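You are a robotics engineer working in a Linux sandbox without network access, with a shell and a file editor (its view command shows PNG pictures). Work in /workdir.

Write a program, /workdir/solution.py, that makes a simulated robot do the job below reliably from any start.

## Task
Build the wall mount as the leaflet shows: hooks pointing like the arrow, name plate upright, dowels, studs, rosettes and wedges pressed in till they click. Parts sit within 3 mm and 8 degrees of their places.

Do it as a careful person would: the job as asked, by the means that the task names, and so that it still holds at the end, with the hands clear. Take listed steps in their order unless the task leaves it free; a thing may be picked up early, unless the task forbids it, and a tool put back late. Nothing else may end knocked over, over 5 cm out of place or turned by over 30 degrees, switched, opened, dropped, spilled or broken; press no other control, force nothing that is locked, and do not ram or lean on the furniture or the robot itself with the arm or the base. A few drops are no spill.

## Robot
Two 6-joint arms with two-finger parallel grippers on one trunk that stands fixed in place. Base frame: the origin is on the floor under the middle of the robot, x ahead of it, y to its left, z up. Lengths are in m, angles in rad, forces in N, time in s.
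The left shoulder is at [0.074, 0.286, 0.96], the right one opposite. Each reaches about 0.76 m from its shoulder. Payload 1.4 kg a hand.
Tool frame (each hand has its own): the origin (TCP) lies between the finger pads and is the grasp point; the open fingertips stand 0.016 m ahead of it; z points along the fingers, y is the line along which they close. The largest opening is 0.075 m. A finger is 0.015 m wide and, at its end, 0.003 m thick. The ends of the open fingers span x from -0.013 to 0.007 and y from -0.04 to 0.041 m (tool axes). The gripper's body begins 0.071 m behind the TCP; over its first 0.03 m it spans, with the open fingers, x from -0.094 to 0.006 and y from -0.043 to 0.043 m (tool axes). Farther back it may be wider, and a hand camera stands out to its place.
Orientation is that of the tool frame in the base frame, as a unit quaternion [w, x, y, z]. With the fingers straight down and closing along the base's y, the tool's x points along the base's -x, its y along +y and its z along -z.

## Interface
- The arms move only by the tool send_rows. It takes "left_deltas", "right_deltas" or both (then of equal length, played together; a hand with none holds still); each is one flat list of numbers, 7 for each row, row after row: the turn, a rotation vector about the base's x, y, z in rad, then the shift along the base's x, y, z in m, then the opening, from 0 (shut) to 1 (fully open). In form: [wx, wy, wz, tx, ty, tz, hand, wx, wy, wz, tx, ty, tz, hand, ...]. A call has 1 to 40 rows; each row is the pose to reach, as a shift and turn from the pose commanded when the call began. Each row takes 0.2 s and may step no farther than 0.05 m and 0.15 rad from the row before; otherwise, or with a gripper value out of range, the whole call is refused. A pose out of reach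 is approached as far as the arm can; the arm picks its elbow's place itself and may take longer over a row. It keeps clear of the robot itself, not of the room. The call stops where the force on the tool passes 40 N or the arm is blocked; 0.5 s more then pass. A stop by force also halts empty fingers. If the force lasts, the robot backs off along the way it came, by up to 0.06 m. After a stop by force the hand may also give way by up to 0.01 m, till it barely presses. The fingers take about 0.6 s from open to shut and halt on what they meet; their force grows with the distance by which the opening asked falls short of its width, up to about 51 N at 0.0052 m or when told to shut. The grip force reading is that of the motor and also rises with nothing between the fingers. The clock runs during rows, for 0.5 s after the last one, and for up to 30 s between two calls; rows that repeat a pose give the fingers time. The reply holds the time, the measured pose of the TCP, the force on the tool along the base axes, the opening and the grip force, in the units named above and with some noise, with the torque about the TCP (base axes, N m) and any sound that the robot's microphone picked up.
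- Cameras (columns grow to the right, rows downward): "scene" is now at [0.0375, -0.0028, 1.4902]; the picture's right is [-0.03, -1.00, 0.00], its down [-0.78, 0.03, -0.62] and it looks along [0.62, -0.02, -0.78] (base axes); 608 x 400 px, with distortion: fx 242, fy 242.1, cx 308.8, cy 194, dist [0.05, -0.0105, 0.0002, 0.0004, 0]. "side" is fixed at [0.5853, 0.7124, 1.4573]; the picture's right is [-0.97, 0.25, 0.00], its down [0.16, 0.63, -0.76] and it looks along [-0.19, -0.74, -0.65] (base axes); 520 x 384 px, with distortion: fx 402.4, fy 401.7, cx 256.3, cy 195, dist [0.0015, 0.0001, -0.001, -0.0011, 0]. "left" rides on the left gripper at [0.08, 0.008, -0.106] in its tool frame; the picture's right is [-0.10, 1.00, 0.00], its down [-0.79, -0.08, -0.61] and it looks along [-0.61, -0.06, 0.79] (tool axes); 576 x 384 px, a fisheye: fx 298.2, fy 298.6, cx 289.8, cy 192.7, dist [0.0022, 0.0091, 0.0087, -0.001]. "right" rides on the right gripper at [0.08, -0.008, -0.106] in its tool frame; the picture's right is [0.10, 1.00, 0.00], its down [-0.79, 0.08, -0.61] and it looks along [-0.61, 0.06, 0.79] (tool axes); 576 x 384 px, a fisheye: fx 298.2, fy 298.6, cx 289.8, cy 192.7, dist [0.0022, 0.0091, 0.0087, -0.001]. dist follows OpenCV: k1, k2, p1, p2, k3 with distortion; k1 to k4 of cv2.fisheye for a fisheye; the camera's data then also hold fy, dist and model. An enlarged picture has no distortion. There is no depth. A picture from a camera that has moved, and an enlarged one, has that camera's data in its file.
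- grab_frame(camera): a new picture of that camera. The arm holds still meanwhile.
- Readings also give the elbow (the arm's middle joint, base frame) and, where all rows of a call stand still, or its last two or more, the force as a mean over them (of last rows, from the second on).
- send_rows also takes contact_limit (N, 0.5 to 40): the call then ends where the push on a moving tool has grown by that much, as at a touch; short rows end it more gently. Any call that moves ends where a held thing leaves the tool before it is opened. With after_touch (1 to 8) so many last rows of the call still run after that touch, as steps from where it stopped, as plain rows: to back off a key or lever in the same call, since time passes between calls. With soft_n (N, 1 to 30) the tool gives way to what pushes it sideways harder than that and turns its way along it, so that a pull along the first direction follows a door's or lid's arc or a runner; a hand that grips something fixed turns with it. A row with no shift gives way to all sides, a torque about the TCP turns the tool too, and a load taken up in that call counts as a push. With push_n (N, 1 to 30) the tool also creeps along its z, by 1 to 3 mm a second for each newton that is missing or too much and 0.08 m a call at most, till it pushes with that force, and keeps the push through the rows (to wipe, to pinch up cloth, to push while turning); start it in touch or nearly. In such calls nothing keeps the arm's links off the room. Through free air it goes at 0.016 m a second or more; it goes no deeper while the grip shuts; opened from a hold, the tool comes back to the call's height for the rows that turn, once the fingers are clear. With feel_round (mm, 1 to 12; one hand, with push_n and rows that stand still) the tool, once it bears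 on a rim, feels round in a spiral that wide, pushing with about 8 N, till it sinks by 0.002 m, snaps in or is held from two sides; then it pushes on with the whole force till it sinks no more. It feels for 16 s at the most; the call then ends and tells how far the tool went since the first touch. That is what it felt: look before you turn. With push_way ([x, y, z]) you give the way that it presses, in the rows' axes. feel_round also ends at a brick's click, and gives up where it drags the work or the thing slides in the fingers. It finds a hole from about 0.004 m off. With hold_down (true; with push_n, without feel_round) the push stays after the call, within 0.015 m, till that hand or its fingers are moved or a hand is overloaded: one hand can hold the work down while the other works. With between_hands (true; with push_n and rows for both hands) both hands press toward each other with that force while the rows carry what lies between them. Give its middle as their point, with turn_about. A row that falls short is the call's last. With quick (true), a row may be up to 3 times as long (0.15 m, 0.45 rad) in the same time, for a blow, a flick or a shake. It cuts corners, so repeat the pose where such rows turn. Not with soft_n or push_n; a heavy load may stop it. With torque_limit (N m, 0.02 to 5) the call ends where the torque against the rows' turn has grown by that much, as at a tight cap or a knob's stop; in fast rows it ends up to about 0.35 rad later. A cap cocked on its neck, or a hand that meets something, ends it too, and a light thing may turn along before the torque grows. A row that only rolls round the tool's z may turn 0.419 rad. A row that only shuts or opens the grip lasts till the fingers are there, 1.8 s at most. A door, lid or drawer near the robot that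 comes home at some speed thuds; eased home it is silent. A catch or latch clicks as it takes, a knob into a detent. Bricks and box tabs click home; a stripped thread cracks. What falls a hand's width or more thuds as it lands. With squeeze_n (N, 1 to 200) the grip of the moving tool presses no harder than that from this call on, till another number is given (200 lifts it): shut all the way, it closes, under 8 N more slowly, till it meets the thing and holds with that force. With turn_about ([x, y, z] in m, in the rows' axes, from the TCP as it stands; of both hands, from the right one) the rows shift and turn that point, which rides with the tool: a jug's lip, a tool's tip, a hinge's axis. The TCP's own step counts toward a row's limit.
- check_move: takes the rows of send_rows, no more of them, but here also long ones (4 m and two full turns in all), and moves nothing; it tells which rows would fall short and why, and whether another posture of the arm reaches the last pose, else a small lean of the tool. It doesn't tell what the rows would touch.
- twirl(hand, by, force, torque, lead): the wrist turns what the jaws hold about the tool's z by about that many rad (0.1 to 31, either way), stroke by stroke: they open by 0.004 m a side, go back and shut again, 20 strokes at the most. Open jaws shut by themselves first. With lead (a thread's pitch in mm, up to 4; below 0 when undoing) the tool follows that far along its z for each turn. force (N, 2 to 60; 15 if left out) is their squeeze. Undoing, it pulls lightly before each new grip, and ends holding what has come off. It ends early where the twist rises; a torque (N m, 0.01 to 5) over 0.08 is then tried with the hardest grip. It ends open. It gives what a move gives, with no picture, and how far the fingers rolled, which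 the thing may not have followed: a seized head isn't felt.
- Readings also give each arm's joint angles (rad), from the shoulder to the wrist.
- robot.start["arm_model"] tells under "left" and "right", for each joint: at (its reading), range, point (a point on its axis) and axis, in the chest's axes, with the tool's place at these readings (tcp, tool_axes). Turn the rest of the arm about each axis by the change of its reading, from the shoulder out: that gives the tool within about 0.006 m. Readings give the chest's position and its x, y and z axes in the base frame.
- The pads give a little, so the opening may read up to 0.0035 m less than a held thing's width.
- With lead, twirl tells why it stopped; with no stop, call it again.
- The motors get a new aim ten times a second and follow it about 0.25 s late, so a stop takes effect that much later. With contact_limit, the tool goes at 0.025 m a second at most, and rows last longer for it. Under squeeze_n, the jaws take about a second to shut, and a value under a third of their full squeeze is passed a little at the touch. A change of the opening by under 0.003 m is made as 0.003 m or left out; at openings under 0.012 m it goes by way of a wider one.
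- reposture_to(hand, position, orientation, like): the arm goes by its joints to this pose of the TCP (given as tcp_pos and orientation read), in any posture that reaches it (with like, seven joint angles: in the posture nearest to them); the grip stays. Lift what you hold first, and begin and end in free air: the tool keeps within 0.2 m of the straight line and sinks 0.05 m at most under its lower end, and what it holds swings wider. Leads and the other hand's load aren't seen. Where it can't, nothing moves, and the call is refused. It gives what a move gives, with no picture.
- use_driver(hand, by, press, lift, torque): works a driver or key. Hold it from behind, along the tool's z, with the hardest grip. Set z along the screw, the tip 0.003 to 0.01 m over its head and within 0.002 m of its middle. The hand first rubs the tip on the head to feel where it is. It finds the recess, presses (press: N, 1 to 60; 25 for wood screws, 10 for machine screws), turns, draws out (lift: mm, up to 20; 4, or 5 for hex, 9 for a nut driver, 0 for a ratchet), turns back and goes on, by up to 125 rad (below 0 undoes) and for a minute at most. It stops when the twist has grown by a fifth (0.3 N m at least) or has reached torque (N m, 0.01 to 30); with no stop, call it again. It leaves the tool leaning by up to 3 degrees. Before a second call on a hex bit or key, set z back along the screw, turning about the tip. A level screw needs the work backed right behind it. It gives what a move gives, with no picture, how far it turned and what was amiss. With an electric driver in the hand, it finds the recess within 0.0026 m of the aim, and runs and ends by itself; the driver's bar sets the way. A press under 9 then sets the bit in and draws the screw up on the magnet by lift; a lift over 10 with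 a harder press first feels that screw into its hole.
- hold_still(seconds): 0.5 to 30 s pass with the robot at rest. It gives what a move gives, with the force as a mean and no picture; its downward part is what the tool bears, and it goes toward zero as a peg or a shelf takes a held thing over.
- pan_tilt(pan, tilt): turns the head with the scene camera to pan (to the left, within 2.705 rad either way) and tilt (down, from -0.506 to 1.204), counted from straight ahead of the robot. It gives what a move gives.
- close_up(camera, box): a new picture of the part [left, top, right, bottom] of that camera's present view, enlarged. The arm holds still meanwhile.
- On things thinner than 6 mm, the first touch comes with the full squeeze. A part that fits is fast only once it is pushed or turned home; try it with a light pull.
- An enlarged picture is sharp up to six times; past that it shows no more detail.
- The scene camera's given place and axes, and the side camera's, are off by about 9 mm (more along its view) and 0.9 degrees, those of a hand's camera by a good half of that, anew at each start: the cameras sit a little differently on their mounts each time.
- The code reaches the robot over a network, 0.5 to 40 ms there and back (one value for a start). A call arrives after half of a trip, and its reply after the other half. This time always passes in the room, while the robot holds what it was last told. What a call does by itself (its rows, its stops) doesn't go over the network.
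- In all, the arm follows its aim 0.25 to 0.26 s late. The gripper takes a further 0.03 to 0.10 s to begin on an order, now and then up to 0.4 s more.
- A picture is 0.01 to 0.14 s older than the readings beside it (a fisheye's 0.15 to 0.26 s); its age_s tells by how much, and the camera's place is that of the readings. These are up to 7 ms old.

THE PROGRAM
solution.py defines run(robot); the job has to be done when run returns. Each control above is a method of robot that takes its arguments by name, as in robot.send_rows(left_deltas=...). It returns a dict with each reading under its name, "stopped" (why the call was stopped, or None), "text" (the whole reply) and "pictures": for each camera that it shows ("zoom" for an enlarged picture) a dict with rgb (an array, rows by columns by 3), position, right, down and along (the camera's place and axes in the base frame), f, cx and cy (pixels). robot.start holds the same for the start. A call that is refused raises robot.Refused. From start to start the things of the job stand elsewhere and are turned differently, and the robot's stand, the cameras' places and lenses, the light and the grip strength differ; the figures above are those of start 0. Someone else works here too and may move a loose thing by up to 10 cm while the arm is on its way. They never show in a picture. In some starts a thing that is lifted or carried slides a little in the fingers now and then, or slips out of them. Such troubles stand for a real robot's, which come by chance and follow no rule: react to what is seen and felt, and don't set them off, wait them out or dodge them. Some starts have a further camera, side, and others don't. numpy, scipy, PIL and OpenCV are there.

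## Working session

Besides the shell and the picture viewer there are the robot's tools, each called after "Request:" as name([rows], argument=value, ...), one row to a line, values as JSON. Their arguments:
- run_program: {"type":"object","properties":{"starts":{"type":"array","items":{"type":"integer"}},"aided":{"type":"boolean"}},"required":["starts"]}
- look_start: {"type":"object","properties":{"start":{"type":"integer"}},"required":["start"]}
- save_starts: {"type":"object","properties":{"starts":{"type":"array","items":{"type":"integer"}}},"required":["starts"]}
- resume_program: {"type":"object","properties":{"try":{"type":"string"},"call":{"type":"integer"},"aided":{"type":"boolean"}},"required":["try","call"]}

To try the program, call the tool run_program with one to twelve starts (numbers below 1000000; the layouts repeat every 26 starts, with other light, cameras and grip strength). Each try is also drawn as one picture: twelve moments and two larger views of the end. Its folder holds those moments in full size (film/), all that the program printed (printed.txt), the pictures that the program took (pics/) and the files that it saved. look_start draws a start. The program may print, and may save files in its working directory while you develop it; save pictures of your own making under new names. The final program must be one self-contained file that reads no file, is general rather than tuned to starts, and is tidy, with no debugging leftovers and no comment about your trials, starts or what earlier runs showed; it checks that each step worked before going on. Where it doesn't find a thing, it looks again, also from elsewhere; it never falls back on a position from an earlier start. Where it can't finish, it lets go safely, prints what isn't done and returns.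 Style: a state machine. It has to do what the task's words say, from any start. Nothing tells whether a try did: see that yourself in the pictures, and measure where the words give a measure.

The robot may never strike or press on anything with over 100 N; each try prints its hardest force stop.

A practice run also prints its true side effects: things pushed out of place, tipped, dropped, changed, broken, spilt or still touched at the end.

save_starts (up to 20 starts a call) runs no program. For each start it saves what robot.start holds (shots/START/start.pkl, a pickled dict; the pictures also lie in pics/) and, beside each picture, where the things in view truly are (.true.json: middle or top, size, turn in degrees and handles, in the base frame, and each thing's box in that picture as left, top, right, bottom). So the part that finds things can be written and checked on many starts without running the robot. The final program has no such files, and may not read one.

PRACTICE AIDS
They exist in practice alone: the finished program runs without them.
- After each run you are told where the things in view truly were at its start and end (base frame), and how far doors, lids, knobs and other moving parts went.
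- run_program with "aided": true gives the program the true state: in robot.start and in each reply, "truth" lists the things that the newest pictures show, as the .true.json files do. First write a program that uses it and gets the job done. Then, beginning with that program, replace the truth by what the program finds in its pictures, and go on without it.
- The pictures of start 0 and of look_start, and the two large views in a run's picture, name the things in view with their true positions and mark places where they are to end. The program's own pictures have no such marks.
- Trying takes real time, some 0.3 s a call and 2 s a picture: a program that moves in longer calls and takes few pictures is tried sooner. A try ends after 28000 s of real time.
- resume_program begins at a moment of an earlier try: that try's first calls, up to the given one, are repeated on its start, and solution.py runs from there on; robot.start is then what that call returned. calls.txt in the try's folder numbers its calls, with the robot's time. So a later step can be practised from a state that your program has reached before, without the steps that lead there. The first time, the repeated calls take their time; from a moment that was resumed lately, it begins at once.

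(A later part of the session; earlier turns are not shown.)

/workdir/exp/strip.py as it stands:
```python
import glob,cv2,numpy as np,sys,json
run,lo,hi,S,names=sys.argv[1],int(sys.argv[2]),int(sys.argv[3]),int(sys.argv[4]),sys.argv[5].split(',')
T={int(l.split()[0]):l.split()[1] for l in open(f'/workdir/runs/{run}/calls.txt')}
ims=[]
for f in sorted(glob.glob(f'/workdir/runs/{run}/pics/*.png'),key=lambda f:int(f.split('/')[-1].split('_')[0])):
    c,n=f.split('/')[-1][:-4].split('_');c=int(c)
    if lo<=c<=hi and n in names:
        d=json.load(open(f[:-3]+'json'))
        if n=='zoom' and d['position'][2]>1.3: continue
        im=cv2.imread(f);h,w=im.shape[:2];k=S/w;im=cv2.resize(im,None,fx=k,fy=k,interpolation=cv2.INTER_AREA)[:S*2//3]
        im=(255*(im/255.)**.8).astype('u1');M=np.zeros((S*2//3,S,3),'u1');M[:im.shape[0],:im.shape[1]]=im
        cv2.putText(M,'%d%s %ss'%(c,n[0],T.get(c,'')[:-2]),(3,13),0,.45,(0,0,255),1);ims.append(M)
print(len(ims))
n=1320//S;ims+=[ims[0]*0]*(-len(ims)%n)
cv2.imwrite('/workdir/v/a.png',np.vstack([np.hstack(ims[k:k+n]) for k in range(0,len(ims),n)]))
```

```bash
cd /workdir && sed -n 286,336p src/70_job.py && cat src/05_dev.py && cat exp/smoke.py && ls runs/041_start1027 && sed -n 890,975p runs/041_start1027/calls.txt | cut -c1-170
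```

```text
        if self.part:
            return State.PRESS
        if places and give_up(self, places[0].kind): return State.PLAN  # dev
        if not places:
            return State.FINISH
        kind = places[0].kind
        parts = (bench.strays() if self.tries["shove", kind] < 4 else []) or bench.loose(kind)
        if not parts:
            return State.SEARCH
        self.transfer = bench.next_transfer(parts, places, self.rig.arms)
        if self.transfer and try_shove(self): return State.SHOVE  # dev
        if self.transfer is None:
            self.part = min(parts, key=lambda part: part.seen_closely)
            return State.SHOVE if self.part.seen_closely else State.EXAMINE
        self.part, self.target = self.transfer.part, self.transfer.target
        self.part.pose = self.transfer.source.pose
        self.setbacks += 0 if self.target.place else 0.25 if self.transfer.cost < 9 else 1
        log("plan", self.transfer.arm.hand, self.transfer.cost, "width", self.transfer.width / MM, *[(lean(s.tool), s.play / MM, (s.pose[:3, 3] / MM).round(1)) for s in (self.transfer.source, self.target)], "grip", (inverse(self.part.pose) @ self.transfer.source.tool)[:3, 3] / MM)  # dev
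        return State.APPROACH

    def search(self):
        """Looks for a missing part with a hand's camera, from another pose each time."""
        kind = self.bench.open_places()[0].kind
        sweep, turn = divmod(self.tries["search", kind], len(SEARCH_POSES))
        self.tries["search", kind] += 1
        if sweep == 4:
            self.note(f"No loose {kind.name} is to be seen.")
            return State.FINISH
        view = self.look_from(self.rig.arms[sweep % 2], *SEARCH_POSES[turn])
        self.take_stock(view, self.arm.tool[:3, 3], 0.25)
        return State.SURVEY if turn == len(SEARCH_POSES) - 1 else State.PLAN

    def examine(self):
        """Takes a hand's camera to where it sees the part well."""
        self.tries["examine", self.part] += 1
        self.setbacks += 0.25
        found = plan_look(self.part, self.rig.arms, self.bench.surroundings())
        if found is None or self.tries["examine", self.part] > 8:
            self.part.seen_closely, self.part.doubtful = True, False
            return State.PLAN
        arm, self.intended = found
        log("examine", arm.hand, lean(self.intended), self.intended[:3, 3] / MM)  # dev
        self.take(arm)
        self.rig.travel(arm, self.intended, self.bench.relief(), FULL_GAP)
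        return State.CHECK

    def approach(self):
        """Comes down to the part in two steps, and finds it anew at each."""
        arm, part, source = self.transfer.arm, self.part, self.transfer.source
        self.take(arm)
        self.intended = source.tool
import pickle, time, os  # dev
np.set_printoptions(precision=3, suppress=True, linewidth=220)  # dev
LOG = [None]  # dev
def log(*a):  # dev
    if LOG[0] is None: LOG[0] = open("log.txt", "w", buffering=1) if "runs" in os.getcwd() else __import__("sys").stdout  # dev
    __import__('builtins').print(*[round(float(v), 3) if isinstance(v, (float, np.floating)) else v for v in a], file=LOG[0])  # dev
def short(d): return "[%s | %s]" % (" ".join("%.1f" % v for v in d[:3] * 1000), " ".join("%.1f" % v for v in d[3:] / DEG))  # dev
CALLS = [0]; TRUTH = [None]; FAULTS = np.random.default_rng(); DROP = [False]  # dev
FAKE = [os.path.exists("/workdir/fake.txt") and "runs" in os.getcwd() and os.getcwd().split("start")[-1] in open("/workdir/fake.txt").read().split()]  # dev
def inject(rig, arm, poses):  # dev
    """Practice only: lets the part fall somewhere along a carry, as a slip would."""  # dev
    wanted, DROP[0] = DROP[0], False  # dev
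    if not wanted or not os.path.exists("/workdir/inject.txt") or FAULTS.random() > eval(open("/workdir/inject.txt").read())[wanted]: return False  # dev
    k = min(int(FAULTS.uniform(0.3, 0.95) * len(poses)), len(poses) - 3, 37); log("INJECT at row", k, "of", len(poses))  # dev
    steps = difference(np.array(poses[:k + 2]), arm.commanded)  # dev
    rig.call("send_rows", **{arm.hand + "_deltas": np.c_[steps[:, 3:], steps[:, :3], np.r_[np.zeros(k), [min(1, arm.gap / FULL_GAP + .15)] * 2]].ravel().tolist()})  # dev
    arm.commanded = arm.read; rig.set_gap(arm, 0); BEFORE["dropped"] = True; return True  # dev
def trace(control, arguments, rig):  # dev
    CALLS[0] += 1; r = rig.reply  # dev
    if r.get("truth") and arguments.get("camera") == "scene" and control == "grab_frame": TRUTH[0] = r["truth"]  # dev
    if control in ("grab_frame", "close_up"): return log("  #%d" % CALLS[0], control, arguments["camera"])  # dev
    extra = [l for l in r["text"].split("\n") if not l.startswith(("left", "right", "chest", "head", "clock", "truth", "stops so far"))]  # dev
    for a in rig.arms:  # dev
        rows = arguments.get(a.hand + "_deltas")  # dev
        if rows: log("  #%d t%.0f" % (CALLS[0], r["clock"]), a.hand, len(rows) // 7, {k: (np.round(v, 2).tolist()) for k, v in arguments.items() if "deltas" not in k} or "", "at", (a.pose_at(a.q)[:3, 3] * 1000).round(1), "F", r[a.hand + "_wrist_force"], "gap %.1f/%.0f" % (a.gap * 1000, r[a.hand + "_grip_force"]), *[e[:150] for e in extra[:2]])  # dev
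STARTED = time.time()  # dev
SAID = []  # dev
def print(*a, **k):  # dev
    if "runs" not in os.getcwd(): return __import__("builtins").print(*a, **k)  # dev
    log("SAY", *a); SAID.append(a)  # dev
    if str(a[0]).startswith(("Done", "Not done")): __import__("builtins").print(*a, "said", len(SAID) - 1, "calls", CALLS[0], "%.0f s" % (time.time() - STARTED))  # dev
BEFORE = {}  # dev
def give_up(job, kind):  # dev
    limit = float(open("/workdir/limit.txt").read()) if os.path.exists("/workdir/limit.txt") else 99  # dev
    if job.setbacks - BEFORE.setdefault(kind, job.setbacks) < limit: return False  # dev
    log("GIVE UP", kind.name); STAGES[:] = [s for s in STAGES if s[0].kind is not kind and kind not in [g.kind for g in s[0].guides]]; return True  # dev
def try_shove(job):  # dev
    part = job.transfer.part  # dev
    if not os.path.exists("/workdir/shove.txt") or not BEFORE.pop("dropped", None) or not part.seen_closely and FAULTS.random() > float(open("/workdir/shove.txt").read()): return False  # dev
    job.part = part; return True  # dev
def lean(T): return "%+.0f/%.0f" % (np.arccos(-T[2, 2]) / DEG * np.sign(-T[2, 0] + 1e-9), np.arctan2(-T[0, 1], T[1, 1]) / DEG)  # dev
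def snap(tag, view, items, scale=None, others=()):  # dev
    if "runs" not in os.getcwd(): return  # dev
    os.makedirs("dbg", exist_ok=True)  # dev
    scale = scale or (2 if view.fisheye else 1)  # dev
    im = cv2.resize(view.rgb, None, fx=scale, fy=scale, interpolation=cv2.INTER_CUBIC)  # dev
    for s, T in items:  # dev
        for u in view.project(outline(view, s, T, others).points):  # dev
            cv2.circle(im, (int((u[0] + .5) * scale * 16 - 8), int((u[1] + .5) * scale * 16 - 8)), 16, (0, 255, 0), -1, cv2.LINE_AA, 4)  # dev
    cv2.imwrite("dbg/%04d_%s.jpg" % (CALLS[0], tag), im[:, :, ::-1], [cv2.IMWRITE_JPEG_QUALITY, 85])  # dev
    if tag != "stock":  # dev
        names = {id(k.shape): k.name for k in KINDS} | {id(TRAY): "tray", id(LEAFLET): "leaflet"}  # dev
        named = lambda L: [(names.get(id(s)) or round(float(np.abs(s.corners[:, 1]).min() * 2000)), T) for s, T in L]  # dev
        with open("fits.pkl", "ab") as f: pickle.dump(dict(call=CALLS[0], tag=tag, shot=view.shot, pose=view.pose, items=named(items), others=named(others)), f)  # dev
class Keeper(pickle.Pickler):  # dev
    def persistent_id(self, o):  # dev
        if isinstance(o, Kind): return ("kind", KINDS.index(o))  # dev
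        if isinstance(o, Place): return ("place", PLACES.index(o))  # dev
        if isinstance(o, Arm): return ("arm", HANDS.index(o.hand))  # dev
        if isinstance(o, Part): return ("part", id(o), KINDS.index(o.kind), o.pose, o.place and PLACES.index(o.place), o.home, o.seen_closely, o.doubtful)  # dev
def checkpoint(job, state):  # dev
    if "runs" not in os.getcwd() or job.bench is None: return  # dev
    b = job.bench; tr = job.transfer and tuple(job.transfer._replace(source=tuple(job.transfer.source), target=tuple(job.transfer.target)))  # dev
    d = dict(state=state.name, call=CALLS[0], parts=b.parts, failures=b.failures, doubts=b.doubts, truth=TRUTH[0], leaflet=b.leaflet[0][1], head=job.rig.head.pose, shot=job.rig.head.picture, clicked=job.rig.clicked,  # dev
             arms=[{k: v for k, v in a.__dict__.items() if k != "linkage"} for a in job.rig.arms], arm=job.arm, part=job.part, transfer=tr, target=job.target and tuple(job.target), held=job.held, tries=dict(job.tries), setbacks=job.setbacks)  # dev
    with open("states.pkl", "ab") as f: Keeper(f).dump(d)  # dev
def load_state(job, folder, call, state=None):  # dev
    made = {}  # dev
    class Loader(pickle.Unpickler):  # dev
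        def persistent_load(self, p):  # dev
            if p[0] == "part":  # dev
                part = made.setdefault(p[1], Part(KINDS[p[2]], p[3])); part.pose, part.place, part.home, part.seen_closely = p[3], None if p[4] is None else PLACES[p[4]], p[5], p[6]; part.doubtful = len(p) > 7 and p[7]  # dev
                return part  # dev
            return {"kind": KINDS, "place": PLACES, "arm": job.rig.arms}[p[0]][p[1]]  # dev
    with open(folder + "/states.pkl", "rb") as f:  # dev
        while True:  # dev
            made.clear(); d = Loader(f).load()  # dev
            if d["call"] == call and state in (None, d["state"]): break  # dev
    for a, k in zip(job.rig.arms, d["arms"]):  # dev
        a.__dict__.update(k)  # dev
        if len(a.errors) != 21 and a.sightings: a.errors = Arm.USUAL.copy(); q = a.q; a.q, T = a.sightings.pop(); a.learn(a.base @ T); a.sightings.pop(); a.learn(a.base @ T); a.q = q  # dev
    job.rig.head = View({**d["shot"], "rgb": np.zeros((400, 608, 3), np.uint8)}); job.rig.head.pose = d["head"]; job.rig.clicked = d["clicked"]  # dev
    job.bench = Bench(job.rig.arms, d["leaflet"]); job.bench.parts, job.bench.failures, job.bench.doubts, TRUTH[0] = d["parts"], d["failures"], d.get("doubts", []), d.get("truth")  # dev
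    t = d["transfer"]; job.transfer = t and Transfer(*t[:4], Station(*t[4]), Station(*t[5]), *t[6:])  # dev
    job.arm, job.part, job.target, job.held, job.tries, job.setbacks = d["arm"], d["part"], d["target"] and Station(*d["target"]), d["held"], Counter(d.get("tries", {})), d.get("setbacks", 0)  # dev
    CALLS[0] = call  # dev
    return State[d["state"]]  # dev
def resumed(job, state):  # dev
    if not os.path.exists("/workdir/resume.txt"): return state  # dev
    folder, call, *name = open("/workdir/resume.txt").read().split(); os.remove("/workdir/resume.txt")  # dev
    return load_state(job, "/workdir/runs/" + folder, int(call), *name)  # dev
def inspect(job):  # dev
    if job.held is not None or job.bench is None or os.path.exists("/workdir/noinspect.txt"): return  # dev
    for arm in job.rig.arms:  # dev
        view = job.look_from(arm, (-0.02, 0.06, 0.15), 0, 10)  # dev
        for part in job.bench.parts:  # dev
            if part.place and part.middle[1] * arm.side > -0.01 and job.shows(view, part):  # dev
                s, T = fit_at_rest(part, job.rig.look_closely(arm, view, part), job.hiding(view, part), [view]); log("   final", part.kind.name, short(difference(T, part.place.pose)), s)  # dev
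def wrapped(angle): return (angle + np.pi) % (2 * np.pi) - np.pi  # dev
# replays the first calls of an earlier run, to catch plain mistakes
from lib import *
import lib,os
RUN=sys.argv[1];files=list(picfiles(RUN).values());S=pickle.load(open(glob.glob('/workdir/shots/*/start.pkl')[0],'rb'))
class R:
    Refused=type('Refused',(Exception,),{});start=S;n=0
    def __init__(s): s.T={h:pose(S[h+'_tcp_pos'],Rotation.from_quat(np.roll(S[h+'_orientation'],-1)).as_matrix()) for h in HANDS};s.g={h:.075 for h in HANDS}
    def reply(s):
        d=dict(text='',stopped=None,clock=0)
        for h in HANDS: d.update({h+'_tcp_pos':s.T[h][:3,3],h+'_orientation':np.roll(Rotation.from_matrix(s.T[h][:3,:3]).as_quat(),1),h+'_finger_gap':s.g[h],h+'_wrist_force':[0,0,0],h+'_grip_force':0})
        return d
    def send_rows(s,**k):
        for h in HANDS:
            if h+'_deltas' in k: r=k[h+'_deltas'][-7:];s.T[h]=nudged(s.T[h],np.r_[r[3:6],r[:3]]);s.g[h]=max(r[6]*.075,.0105)
        return s.reply()
    def pan_tilt(s,**k): return s.reply()
    def pic(s,name):
        p=loadpic(files[s.n]);s.n+=1
        if s.n>int(sys.argv[2]): raise SystemExit
        return dict(text='',pictures={name:p})
    def grab_frame(s,camera): return s.pic(camera)
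    def close_up(s,camera,box): return s.pic('zoom')
run(R())
calls.txt
film
film.png
pics
printed.txt
solution.py
890 1475.4 s send_rows
891 1475.5 s grab_frame
892 1475.8 s close_up
893 1478.7 s send_rows
894 1478.8 s grab_frame
895 1479.0 s close_up
896 1482.1 s send_rows
897 1482.1 s grab_frame
898 1482.2 s close_up
899 1485.0 s send_rows
900 1485.0 s grab_frame
901 1485.4 s close_up
902 1488.3 s send_rows
903 1488.3 s grab_frame
904 1488.4 s close_up
905 1490.0 s send_rows
906 1490.0 s grab_frame
907 1490.1 s close_up
908 1491.8 s send_rows
909 1491.8 s grab_frame
910 1492.2 s close_up
911 1493.9 s send_rows
912 1495.5 s send_rows
913 1497.3 s send_rows
914 1498.8 s send_rows
915 1501.2 s send_rows
916 1506.2 s send_rows
917 1506.2 s close_up
918 1506.2 s close_up
919 1506.3 s close_up
920 1506.3 s close_up
921 1506.3 s grab_frame
922 1519.6 s send_rows
923 1519.6 s grab_frame
924 1521.5 s send_rows
925 1524.4 s send_rows
926 1524.5 s grab_frame
927 1524.8 s close_up
928 1540.3 s send_rows
929 1540.4 s close_up
930 1540.4 s close_up
931 1540.4 s close_up
932 1540.5 s close_up
933 1540.5 s grab_frame
934 1554.3 s send_rows
935 1554.3 s grab_frame
936 1554.6 s close_up
937 1570.8 s send_rows
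938 1570.8 s close_up
939 1570.8 s close_up
940 1570.8 s close_up
941 1570.9 s close_up
942 1570.9 s grab_frame
943 1584.0 s send_rows
944 1584.0 s grab_frame
945 1584.3 s close_up
946 1597.2 s send_rows
947 1597.2 s close_up
948 1597.2 s close_up
949 1597.3 s close_up
950 1597.3 s close_up
951 1597.3 s grab_frame
952 1610.2 s send_rows
953 1610.2 s grab_frame
954 1610.6 s close_up
955 1626.8 s send_rows
956 1626.8 s close_up
957 1626.9 s close_up
958 1626.9 s close_up
959 1627.0 s close_up
960 1627.0 s grab_frame
961 1639.6 s send_rows
962 1639.7 s grab_frame
963 1640.0 s close_up
964 1649.0 s send_rows
965 1649.0 s grab_frame
966 1649.4 s close_up
967 1656.6 s send_rows
968 1656.7 s grab_frame
969 1657.0 s close_up
970 1664.5 s send_rows
971 1664.5 s grab_frame
972 1664.9 s close_up
973 1672.9 s send_rows
974 1672.9 s grab_frame
975 1674.3 s send_rows
```

```bash
cd /workdir && ./py exp/strip.py 041_start1027 872 925 300 left,right && cp v/a.png v/s1.png; cat src/65_bench.py; sed -n 1,241p src/60_rig.py
```

```text
18
# ---------------------------------------------------------------- the things on the table

class Bench:
    """What is known about the table and the parts on it."""
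    FINDING_ORDER = (BATTEN, HOOK, PLATE, WEDGE, ROSETTE, STUD, DOWEL)

    def __init__(self, arms, leaflet, parts=None):
        self.leaflet = [(LEAFLET, leaflet)]
        self.ground = self.fixed_things(arms)
        self.parts, self.failures, self.doubts = parts or [], [], []
        self.latest, self.calm, self.count_when_calm = None, None, 0

    def fixed_things(self, arms):
        """The relief of the tray, the leaflet, the wall and the robot's platform."""
        ground = BARE_TRAY.plus(self.leaflet)
        tops = [apply(arms[0].base, box_corners((-0.2, 0.172), (-0.44, 0.44), [0.876])),
                *(arm.platform for arm in arms)]
        for top in sorted(tops, key=lambda top: top[0, 2]):
            ground.fill(top, top[0, 2])
        ground.fill(box_corners((-1, 1), (-1, WALL), [0]), 1)
        return ground

    def things(self, without=None):
        return shapes_of(part for part in self.parts if part is not without)

    def relief(self, without=None):
        return self.ground.plus(self.things(without))

    def surroundings(self, without=None):
        return Surroundings(self.relief(without), self.failures)

    def loose(self, kind=None):
        return [part for part in self.parts if part.place is None and kind in (None, part.kind)]

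    def strays(self):
        """The loose parts that lie on the board."""
        return [part for part in self.loose() if TRAY.solids[1].covers(part.skin, 3 * MM)]

    def missing(self, kind):
        return kind.count - sum(part.kind is kind for part in self.parts)

    def doubted(self, kind):
        return sum(part.kind is kind for part in self.doubts)

    def open_places(self):
        """The empty places of the first step that has any."""
        taken = [part.place for part in self.parts]
        return next(filter(None, ([place for place in stage if place not in taken] for stage in STAGES)), [])

    def stands_in(self, part, place):
        """Whether a part is in a place. Once later parts pin it there, it is not to be taken out for being askew."""
        pinned = any(other.place and place in other.place.guides for other in self.parts)
        return place.kind is part.kind and place.takes(part.pose, 3 if pinned else 1)

    def place_taken_by(self, part):
        """The empty place in which a loose part stands already, or None."""
        return next((place for place in self.open_places() if self.stands_in(part, place)), None)

    def take_stock(self, view, covers=(), hints=()):
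        """Checks the loose parts against a view straight down, and looks for those that are missing.

        A view without covers is the head camera's, and is compared with the calm one. Without hints, what is
        missing is put down where it is likeliest, as a doubtful part.
        """
        finder = Finder(view, [part for part in self.parts if part.place], [*self.leaflet, *covers], self.doubts,
                        None if covers else self.calm, self.open_places())
        for part in sorted(self.loose(), key=lambda part: np.linalg.norm(part.middle - view.eye)):
            merit = finder.confirm(part)
            unchanged = not covers and part.seen_closely and finder.unchanged(part)
            if merit is None or merit > 0.3 or unchanged or covers and part.seen_closely:
                finder.accept(part)
            if merit is None or merit < 0.5: log("confirm", part.kind.name, part.middle / MM, merit, unchanged)  # dev
        self.parts = finder.parts
        known = len(self.parts)
        for sure in (True,) if hints else (True, False):
            for kind in filter(self.missing, self.FINDING_ORDER):
                least = 0.45 if sure else min(0.1 + 0.05 * self.doubted(kind), 0.4)
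                finder.find(kind, self.missing(kind), least, hints)
        for part in self.parts[known:]:
            part.doubtful = bool(part.merit < 0.5 or self.calm is not None and not covers or self.place_taken_by(part))
        if not covers:
            self.latest = finder.evidence.light
        for part in self.parts[known:]: log("found", part.kind.name, part.merit, (part.middle / MM).round(1), part.pose[:3, 2].round(2), yaw_of(part.pose) / DEG)  # dev
        if len(self.parts) != known or known < 19: snap("stock", view, self.things(), 1)  # dev

    def settle(self):
        """Takes the head camera's latest view as the calm one, unless parts have gone missing."""
        if len(self.parts) >= self.count_when_calm:
            self.calm, self.count_when_calm = self.latest, len(self.parts)

    def loosen_near(self, spot):
        """Takes note that the push fit nearest to this spot has been heard to come out."""
        fits = [part for part in self.parts if part.place and part.place.clicks]
        for part in sorted(fits, key=lambda part: np.linalg.norm(part.middle - spot))[:1]:
            part.home, part.doubtful = False, True

    def guides_of(self, place):
        """The parts through and along which a part goes into this place."""
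        return [part for guide in place.guides for part in self.parts if part.place is guide]

    def play_at(self, place):
        """The shift and turn by which a place goes along with its guide."""
        for guide in self.guides_of(place) if place else ():
            return difference(guide.pose @ inverse(guide.place.pose) @ place.pose, place.pose) * (1, 1, 0, 0, 0, 1)
        return np.zeros(6)

    def next_transfer(self, parts, places, arms):
        """The best next move of one of these parts toward the places, or off the board if it is of another kind."""
        best = None
        for most, enough in ((1, 2.3), (4, 3.9)):
            for part in parts:
                transfer = plan_transfer(part, places if part.kind is places[0].kind else [], arms,
                                         self.surroundings(part), most)
                if transfer and (best is None or transfer.cost < best.cost):
                    best = transfer
                if best and best.cost < enough:
                    return best
            if best and best.cost < 3.9:
                break
        return best
# ---------------------------------------------------------------- the robot's controls

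class Trouble(Exception):
    """A step did not go as planned; the message tells what was seen or felt."""


class Rig:
    """Moves the arms and takes pictures, in the work frame."""

    def __init__(self, robot):
        self.robot = robot
        self.arms = [Arm(hand) for hand in HANDS]
        self.reply = robot.start
        self.head = None
        self.clicked, self.pops = False, []
        for arm in self.arms:
            if "left_tcp_pos" not in robot.start: continue  # dev
            arm.take_readings(robot.start)
            arm.commanded = arm.read

    def call(self, control, **arguments):
        self.reply = getattr(self.robot, control)(**arguments)
        for arm in self.arms:
            if arm.hand + "_tcp_pos" in self.reply:
                arm.take_readings(self.reply)
        sounds = " ".join(line for line in self.reply["text"].splitlines() if line.startswith("heard"))
        for sound in re.findall("snap|click|pop", sounds):
            self.clicked = sound != "pop"
            if not self.clicked:
                self.pops.append(min((arm.tool[:3, 3] for arm in self.arms), key=lambda spot: spot[2]))
        trace(control, arguments, self)  # dev
        return self.reply

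    def send(self, arm, poses, opening=None, **options):
        """Runs through commanded poses of the base frame, one a row. Returns why it stopped, or None."""
        arm.opening = arm.opening if opening is None else opening
        if inject(self, arm, poses): return "the held thing left the tool"  # dev
        for first in range(0, len(poses), 40):
            batch = np.array(poses[first:first + 40])
            steps = difference(batch, arm.commanded)
            rows = np.c_[steps[:, 3:], steps[:, :3], np.full(len(steps), arm.opening)]
            stopped = self.call("send_rows", **{arm.hand + "_deltas": rows.ravel().tolist()}, **options)["stopped"]
            if not stopped and apart(batch[-1], arm.read)[0] > 0.012:
                stopped = "it fell short"
            arm.commanded = arm.read if stopped else batch[-1]
            log("     lag", short(difference(batch[-1], arm.read)))  # dev
            if stopped:
                return stopped
        return None

    def follow(self, arm, path, stride=0.04, rest=0, wait=0, **options):
        """Runs through a list of joint readings, in rows of about that length, with still rows before and after."""
        poses, last = [arm.commanded] * wait, arm.linkage.joints(arm.commanded)
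        for q in np.clip(path, LOWEST + 0.005, HIGHEST - 0.005):
            fine = arm.linkage.chain(np.linspace(last, q, 9))[2]
            far, turn = apart(fine[1:], fine[:-1])
            count = int(np.ceil(8 * max(far.max() / stride, turn.max() / min(stride * 5, 0.14), 1e-3)))
            poses += list(arm.linkage.chain(np.linspace(last, q, count + 1)[1:])[2])
            last = q
        return self.send(arm, poses + poses[-1:] * rest, **options)

    def glide(self, arm, *poses, stride=0.01, rest=2, **options):
        """Moves the tool through these poses in straight lines. Returns why it stopped, or None."""
        path = [q for A, B in zip((arm.aim, *poses), poses) for q in arm.straight(A, B, stride)]
        return self.follow(arm, path, rest=rest, **options)

    def creep(self, arm, goal, back=None, **options):
        """Eases the tool in to a goal, after backing off from it by that shift, so that the joints lag alike each time.

        Their friction may be taken for a touch, so a stop counts only if it comes again.
        """
        goal = nudged(goal, arm.lag)
        starts = [arm.aim] if back is None else [shifted(goal, back)] * 2
        far = apart(starts[0], goal)[0]
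        steps = [between(goal, starts[0], left / far) for left in np.array([8, 5.5, 3.5, 2, 1, 0.4]) * MM if left < far]
        return (self.glide(arm, *starts[1:], *starts[1:], *steps, goal, **options)
                and self.glide(arm, goal, stride=2 * MM, **options))

    def bear(self, arm, goal, force, stroke=np.zeros(3)):
        """Takes the tool to a goal, presses straight down there with that force through a stroke, and eases off."""
        goal = nudged(goal, arm.lag)
        path, along = arm.straight(arm.aim, goal, 2 * MM), arm.straight(goal, shifted(goal, stroke), 3 * MM)
        rising, falling = ((0.2, 0.4, 0.6, 0.75, 0.9, 1), (1, 0.6, 0.2, 0)) if force > 8 else ((0.5, 1), (0,))
        path += [arm.bearing(path[-1], force * share) for share in rising] + [arm.bearing(q, force) for q in along]
        path += [arm.bearing(along[-1], force * share) for share in falling]
        self.follow(arm, path, rest=2, contact_limit=min(force + 14, 36))

    def travel(self, arm, goal, relief, gap=None, load=None, room=0.015, leaving=()):
        """Moves the tool through the leaving poses, then over the relief to the goal; load lists what it holds.

        The fingers go to the gap once they are above everything.
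        """
        cloud = np.vstack([hand_points(arm.gap), *([] if gap is None else [hand_points(gap)]),
                           *([] if load is None else [load])])
        arm.commanded = between(arm.commanded, arm.read, 0.3 if apart(arm.commanded, arm.read)[0] < 4 * MM else 1)
        relief = relief.grown(8)
        poses = [arm.aim, *leaving]
        for height in np.arange(0.03, 0.32, 0.01):
            ends = arm.raised(poses[-1], height), arm.raised(goal, height)
            tools = arm.pose_at(np.linspace(*arm.joints_for(np.array(ends)), 50))
            if min(relief.clearance(points).min() for points in (apply(tools, cloud), wrist_points(tools))) > room:
                break
        up = [q for A, B in zip(poses, poses[1:]) for q in arm.straight(A, B, 0.01)]
        up += arm.straight(poses[-1], ends[0], 0.02) + [arm.joints_for(ends[0])]
        arm.offset = arm.lag = np.zeros(6)
        onward = [arm.joints_for(ends[1])] * 2 + arm.straight(ends[1], goal, 0.02)
        if gap is None:
            stopped = self.follow(arm, up + onward, rest=2)
        else:
            stopped = self.follow(arm, up) if ends[0][2, 3] > poses[0][2, 3] else None
            stopped = stopped or self.follow(arm, onward, rest=2, wait=3, opening=min(gap / FULL_GAP, 1.0))
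        if stopped or apart(arm.tool, goal)[0] > 0.015:
            raise Trouble(f"the {arm.hand} hand did not get through: {stopped or 'the goal is out of its reach'}")
        if gap is not None and arm.gap > gap + 4 * MM:
            raise Trouble(f"the {arm.hand} hand's fingers do not shut")

    def park(self, arm, relief_of):
        if np.abs(arm.q - arm.parked).max() > 0.05:
            self.travel(arm, arm.pose_at(arm.parked), relief_of(), room=0.03)

    def set_gap(self, arm, gap, **options):
        self.send(arm, [arm.commanded] * 2, opening=min(gap / FULL_GAP, 1.0), **options)

    def picture(self, camera, box=None):
        if box is None:
            return View(self.call("grab_frame", camera=camera)["pictures"][camera])
        return View(self.call("close_up", camera=camera, box=[int(v) for v in box])["pictures"]["zoom"])

    def close_up(self, camera, wide, points, least):
        """An enlarged picture of these points of a wide one, no smaller than so many of its pixels."""
        pixels = wide.project(points)
        low, high = pixels.min(0), pixels.max(0)
        half = np.minimum(np.maximum((high - low) / 2, least / 2), wide.size / 2)
        middle = np.clip((low + high) / 2, half, wide.size - half)
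        view = self.picture(camera, np.r_[middle - half, middle + half])
        view.pose = wide.pose
        return view

    def look_closely(self, arm, wide, part):
        """A close-up of a part from where the hand's camera took this wide picture; that one itself for a long part."""
        shape = part.kind.shape
        if shape.size > 0.1:
            return wide
        view = self.close_up(arm.hand, wide, apply(part.pose, shape.middle + (shape.corners - shape.middle) * 1.5), 64)
        view.faint = 0.07
        return view

    def find_tray(self):
        """Sets the work frame by the head camera. Returns whether the tray was found."""
        wide = self.picture("scene")
        wide.pose = inverse(flat_pose(0.52, 0, 0.751)) @ wide.told
        likeness, seen = tray_likeness(wide), wide.pose
        tries = [flat_pose(x, y, 0, yaw) @ seen for x in np.arange(-0.2, 0.2, 0.02)
                 for y in np.arange(-0.24, 0.25, 0.02) for yaw in np.arange(-3, 4) * 5 * DEG]
        wide.pose = max(tries, key=likeness)
        likeness, seen = tray_likeness(wide), wide.pose
        step, _ = search(lambda x: likeness(nudged(seen, x, np.zeros(3))), np.repeat([0.012, 0.02], 3))
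        wide.pose = nudged(seen, step, np.zeros(3))
        locate_camera([wide], TRAY, reaches=(4, 2))
        views = [self.close_up("scene", wide, box_corners(MAT[:2], y, [0]), 60) for y in ((-0.42, 0), (0, 0.42))]
        _, weights = locate_camera(views, TRAY, reaches=(8, 4, 2))
        base = views[0].pose @ inverse(views[0].told)
        wide.pose = base @ wide.told
        self.head = wide
        origin = inverse(base)[:3, 3]
        for arm in self.arms:
            arm.base = inverse(flat_pose(*origin, -yaw_of(base)))
        log("tray", origin, yaw_of(base) / DEG, weights.mean())  # dev
        return weights.mean() > 0.4

    def find_fingers(self, arm):
        """Measures how the hand's camera sits, if the fingers show well enough."""
        views, gaps = [self.picture(arm.hand)], [arm.gap]
        for gap in (0.055, 0.03):
            self.set_gap(arm, gap)
            views.append(self.picture(arm.hand, (190, 125, 390, 258)))
            gaps.append(arm.gap)
        self.set_gap(arm, FULL_GAP)
        for view in views:
            view.pose = inverse(arm.read) @ view.told
        arm.mount, support = find_mount(views, gaps)
        log("mount", arm.hand, difference(arm.mount, inverse(arm.read) @ views[0].told) * 1000, support)  # dev
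        arm.mount_known = support > 0.45

    def overview(self):
        """A view straight down on the table, joined from the head camera's close-ups; None without the tray."""
        boxes = [box_corners((-0.24, 0.2), (y - 0.165, y + 0.165), [0]) for y in (-0.39, -0.13, 0.13, 0.39)]
        views = [self.close_up("scene", self.head, box, 60) for box in boxes]
        wide = self.picture("scene")
        if not self.follow_tray(views):
            return None
        for view in [wide] + views:
            view.pose = self.head.pose
        return mosaic([wide] + views, (-0.26, 0.3), (-0.62, 0.62))

    def follow_tray(self, views):
        """Lets the work frame go along with the tray if it has slid. Returns whether these views show the tray."""
        T, weights = fit_pose(views, TRAY, np.eye(4), likely_moves(5 * MM, 1e-6, 1e-6, 1 * DEG), (),
                              (8 * MM, 4 * MM, 2 * MM))
        far, turn = apart(T, np.eye(4))
        log("tray at", short(difference(T, np.eye(4))), weights.mean())  # dev
        if far + 0.3 * turn > 1.5 * MM and weights.mean() > 0.4:
            self.head.pose = inverse(T) @ self.head.pose
            for arm in self.arms:
                arm.base = inverse(T) @ arm.base
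        return weights.mean() > 0.3

    def look(self, arm, things=(), held=(), pressing=False):
        """A picture of the hand's camera, placed by the tray in it, or by the readings where the tray doesn't show.

        Things and held list (shape, pose) pairs that may hide the tray, the latter in the tool frame.
        """
        view = self.picture(arm.hand)
        expected = arm.tool @ arm.mount
        carried = [(gripper_shape(round(arm.gap / MM)), np.eye(4)), *held]
        known, tray = arm.calibrated, TRAY if expected[2, 3] > 0.045 else TRAY_FROM_THE_SIDE
        best, sharp = Guess(0.45, expected), False
        for rough in (False, True) if known else (True,):
            view.pose = expected
            if rough:
                likeness = tray_likeness(view, [(s, arm.tool @ T) for s, T in carried])
                spread = np.repeat([0.004, 0.015] if known else [0.012, 0.05], 3)
                view.pose = nudged(expected, search(lambda x: likeness(nudged(expected, x)), spread)[0])
            others = [*things, *((s, view.pose @ inverse(arm.mount) @ T) for s, T in carried)]
            information, weights = locate_camera([view], tray, others, (8, 4, 2.5), *((0.0014, 0.006) if known else ()))
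            support, off = weights.mean(), apart(view.pose @ inverse(arm.mount), arm.tool)[0]
            log("look", arm.hand, rough, len(weights), support, short(difference(view.pose @ inverse(arm.mount), arm.tool)))  # dev
            if len(weights) <= 80:
                break
            if support > best.score and (not known or off < (0.025 if support > 0.7 else 0.012)):
                best = Guess(support, view.pose)
                sharp = np.trace(np.linalg.inv(information + np.eye(6))[:3, :3]) < (0.7 * MM) ** 2
                if support > 0.66 or off < 3 * MM:
                    break
        view.pose = best.pose
        if best.pose is not expected and not pressing:
            seen = view.pose @ inverse(arm.mount)
            if sharp:
                arm.learn(seen)
            arm.offset = difference(seen, arm.pose_at(arm.q))
        return view
```

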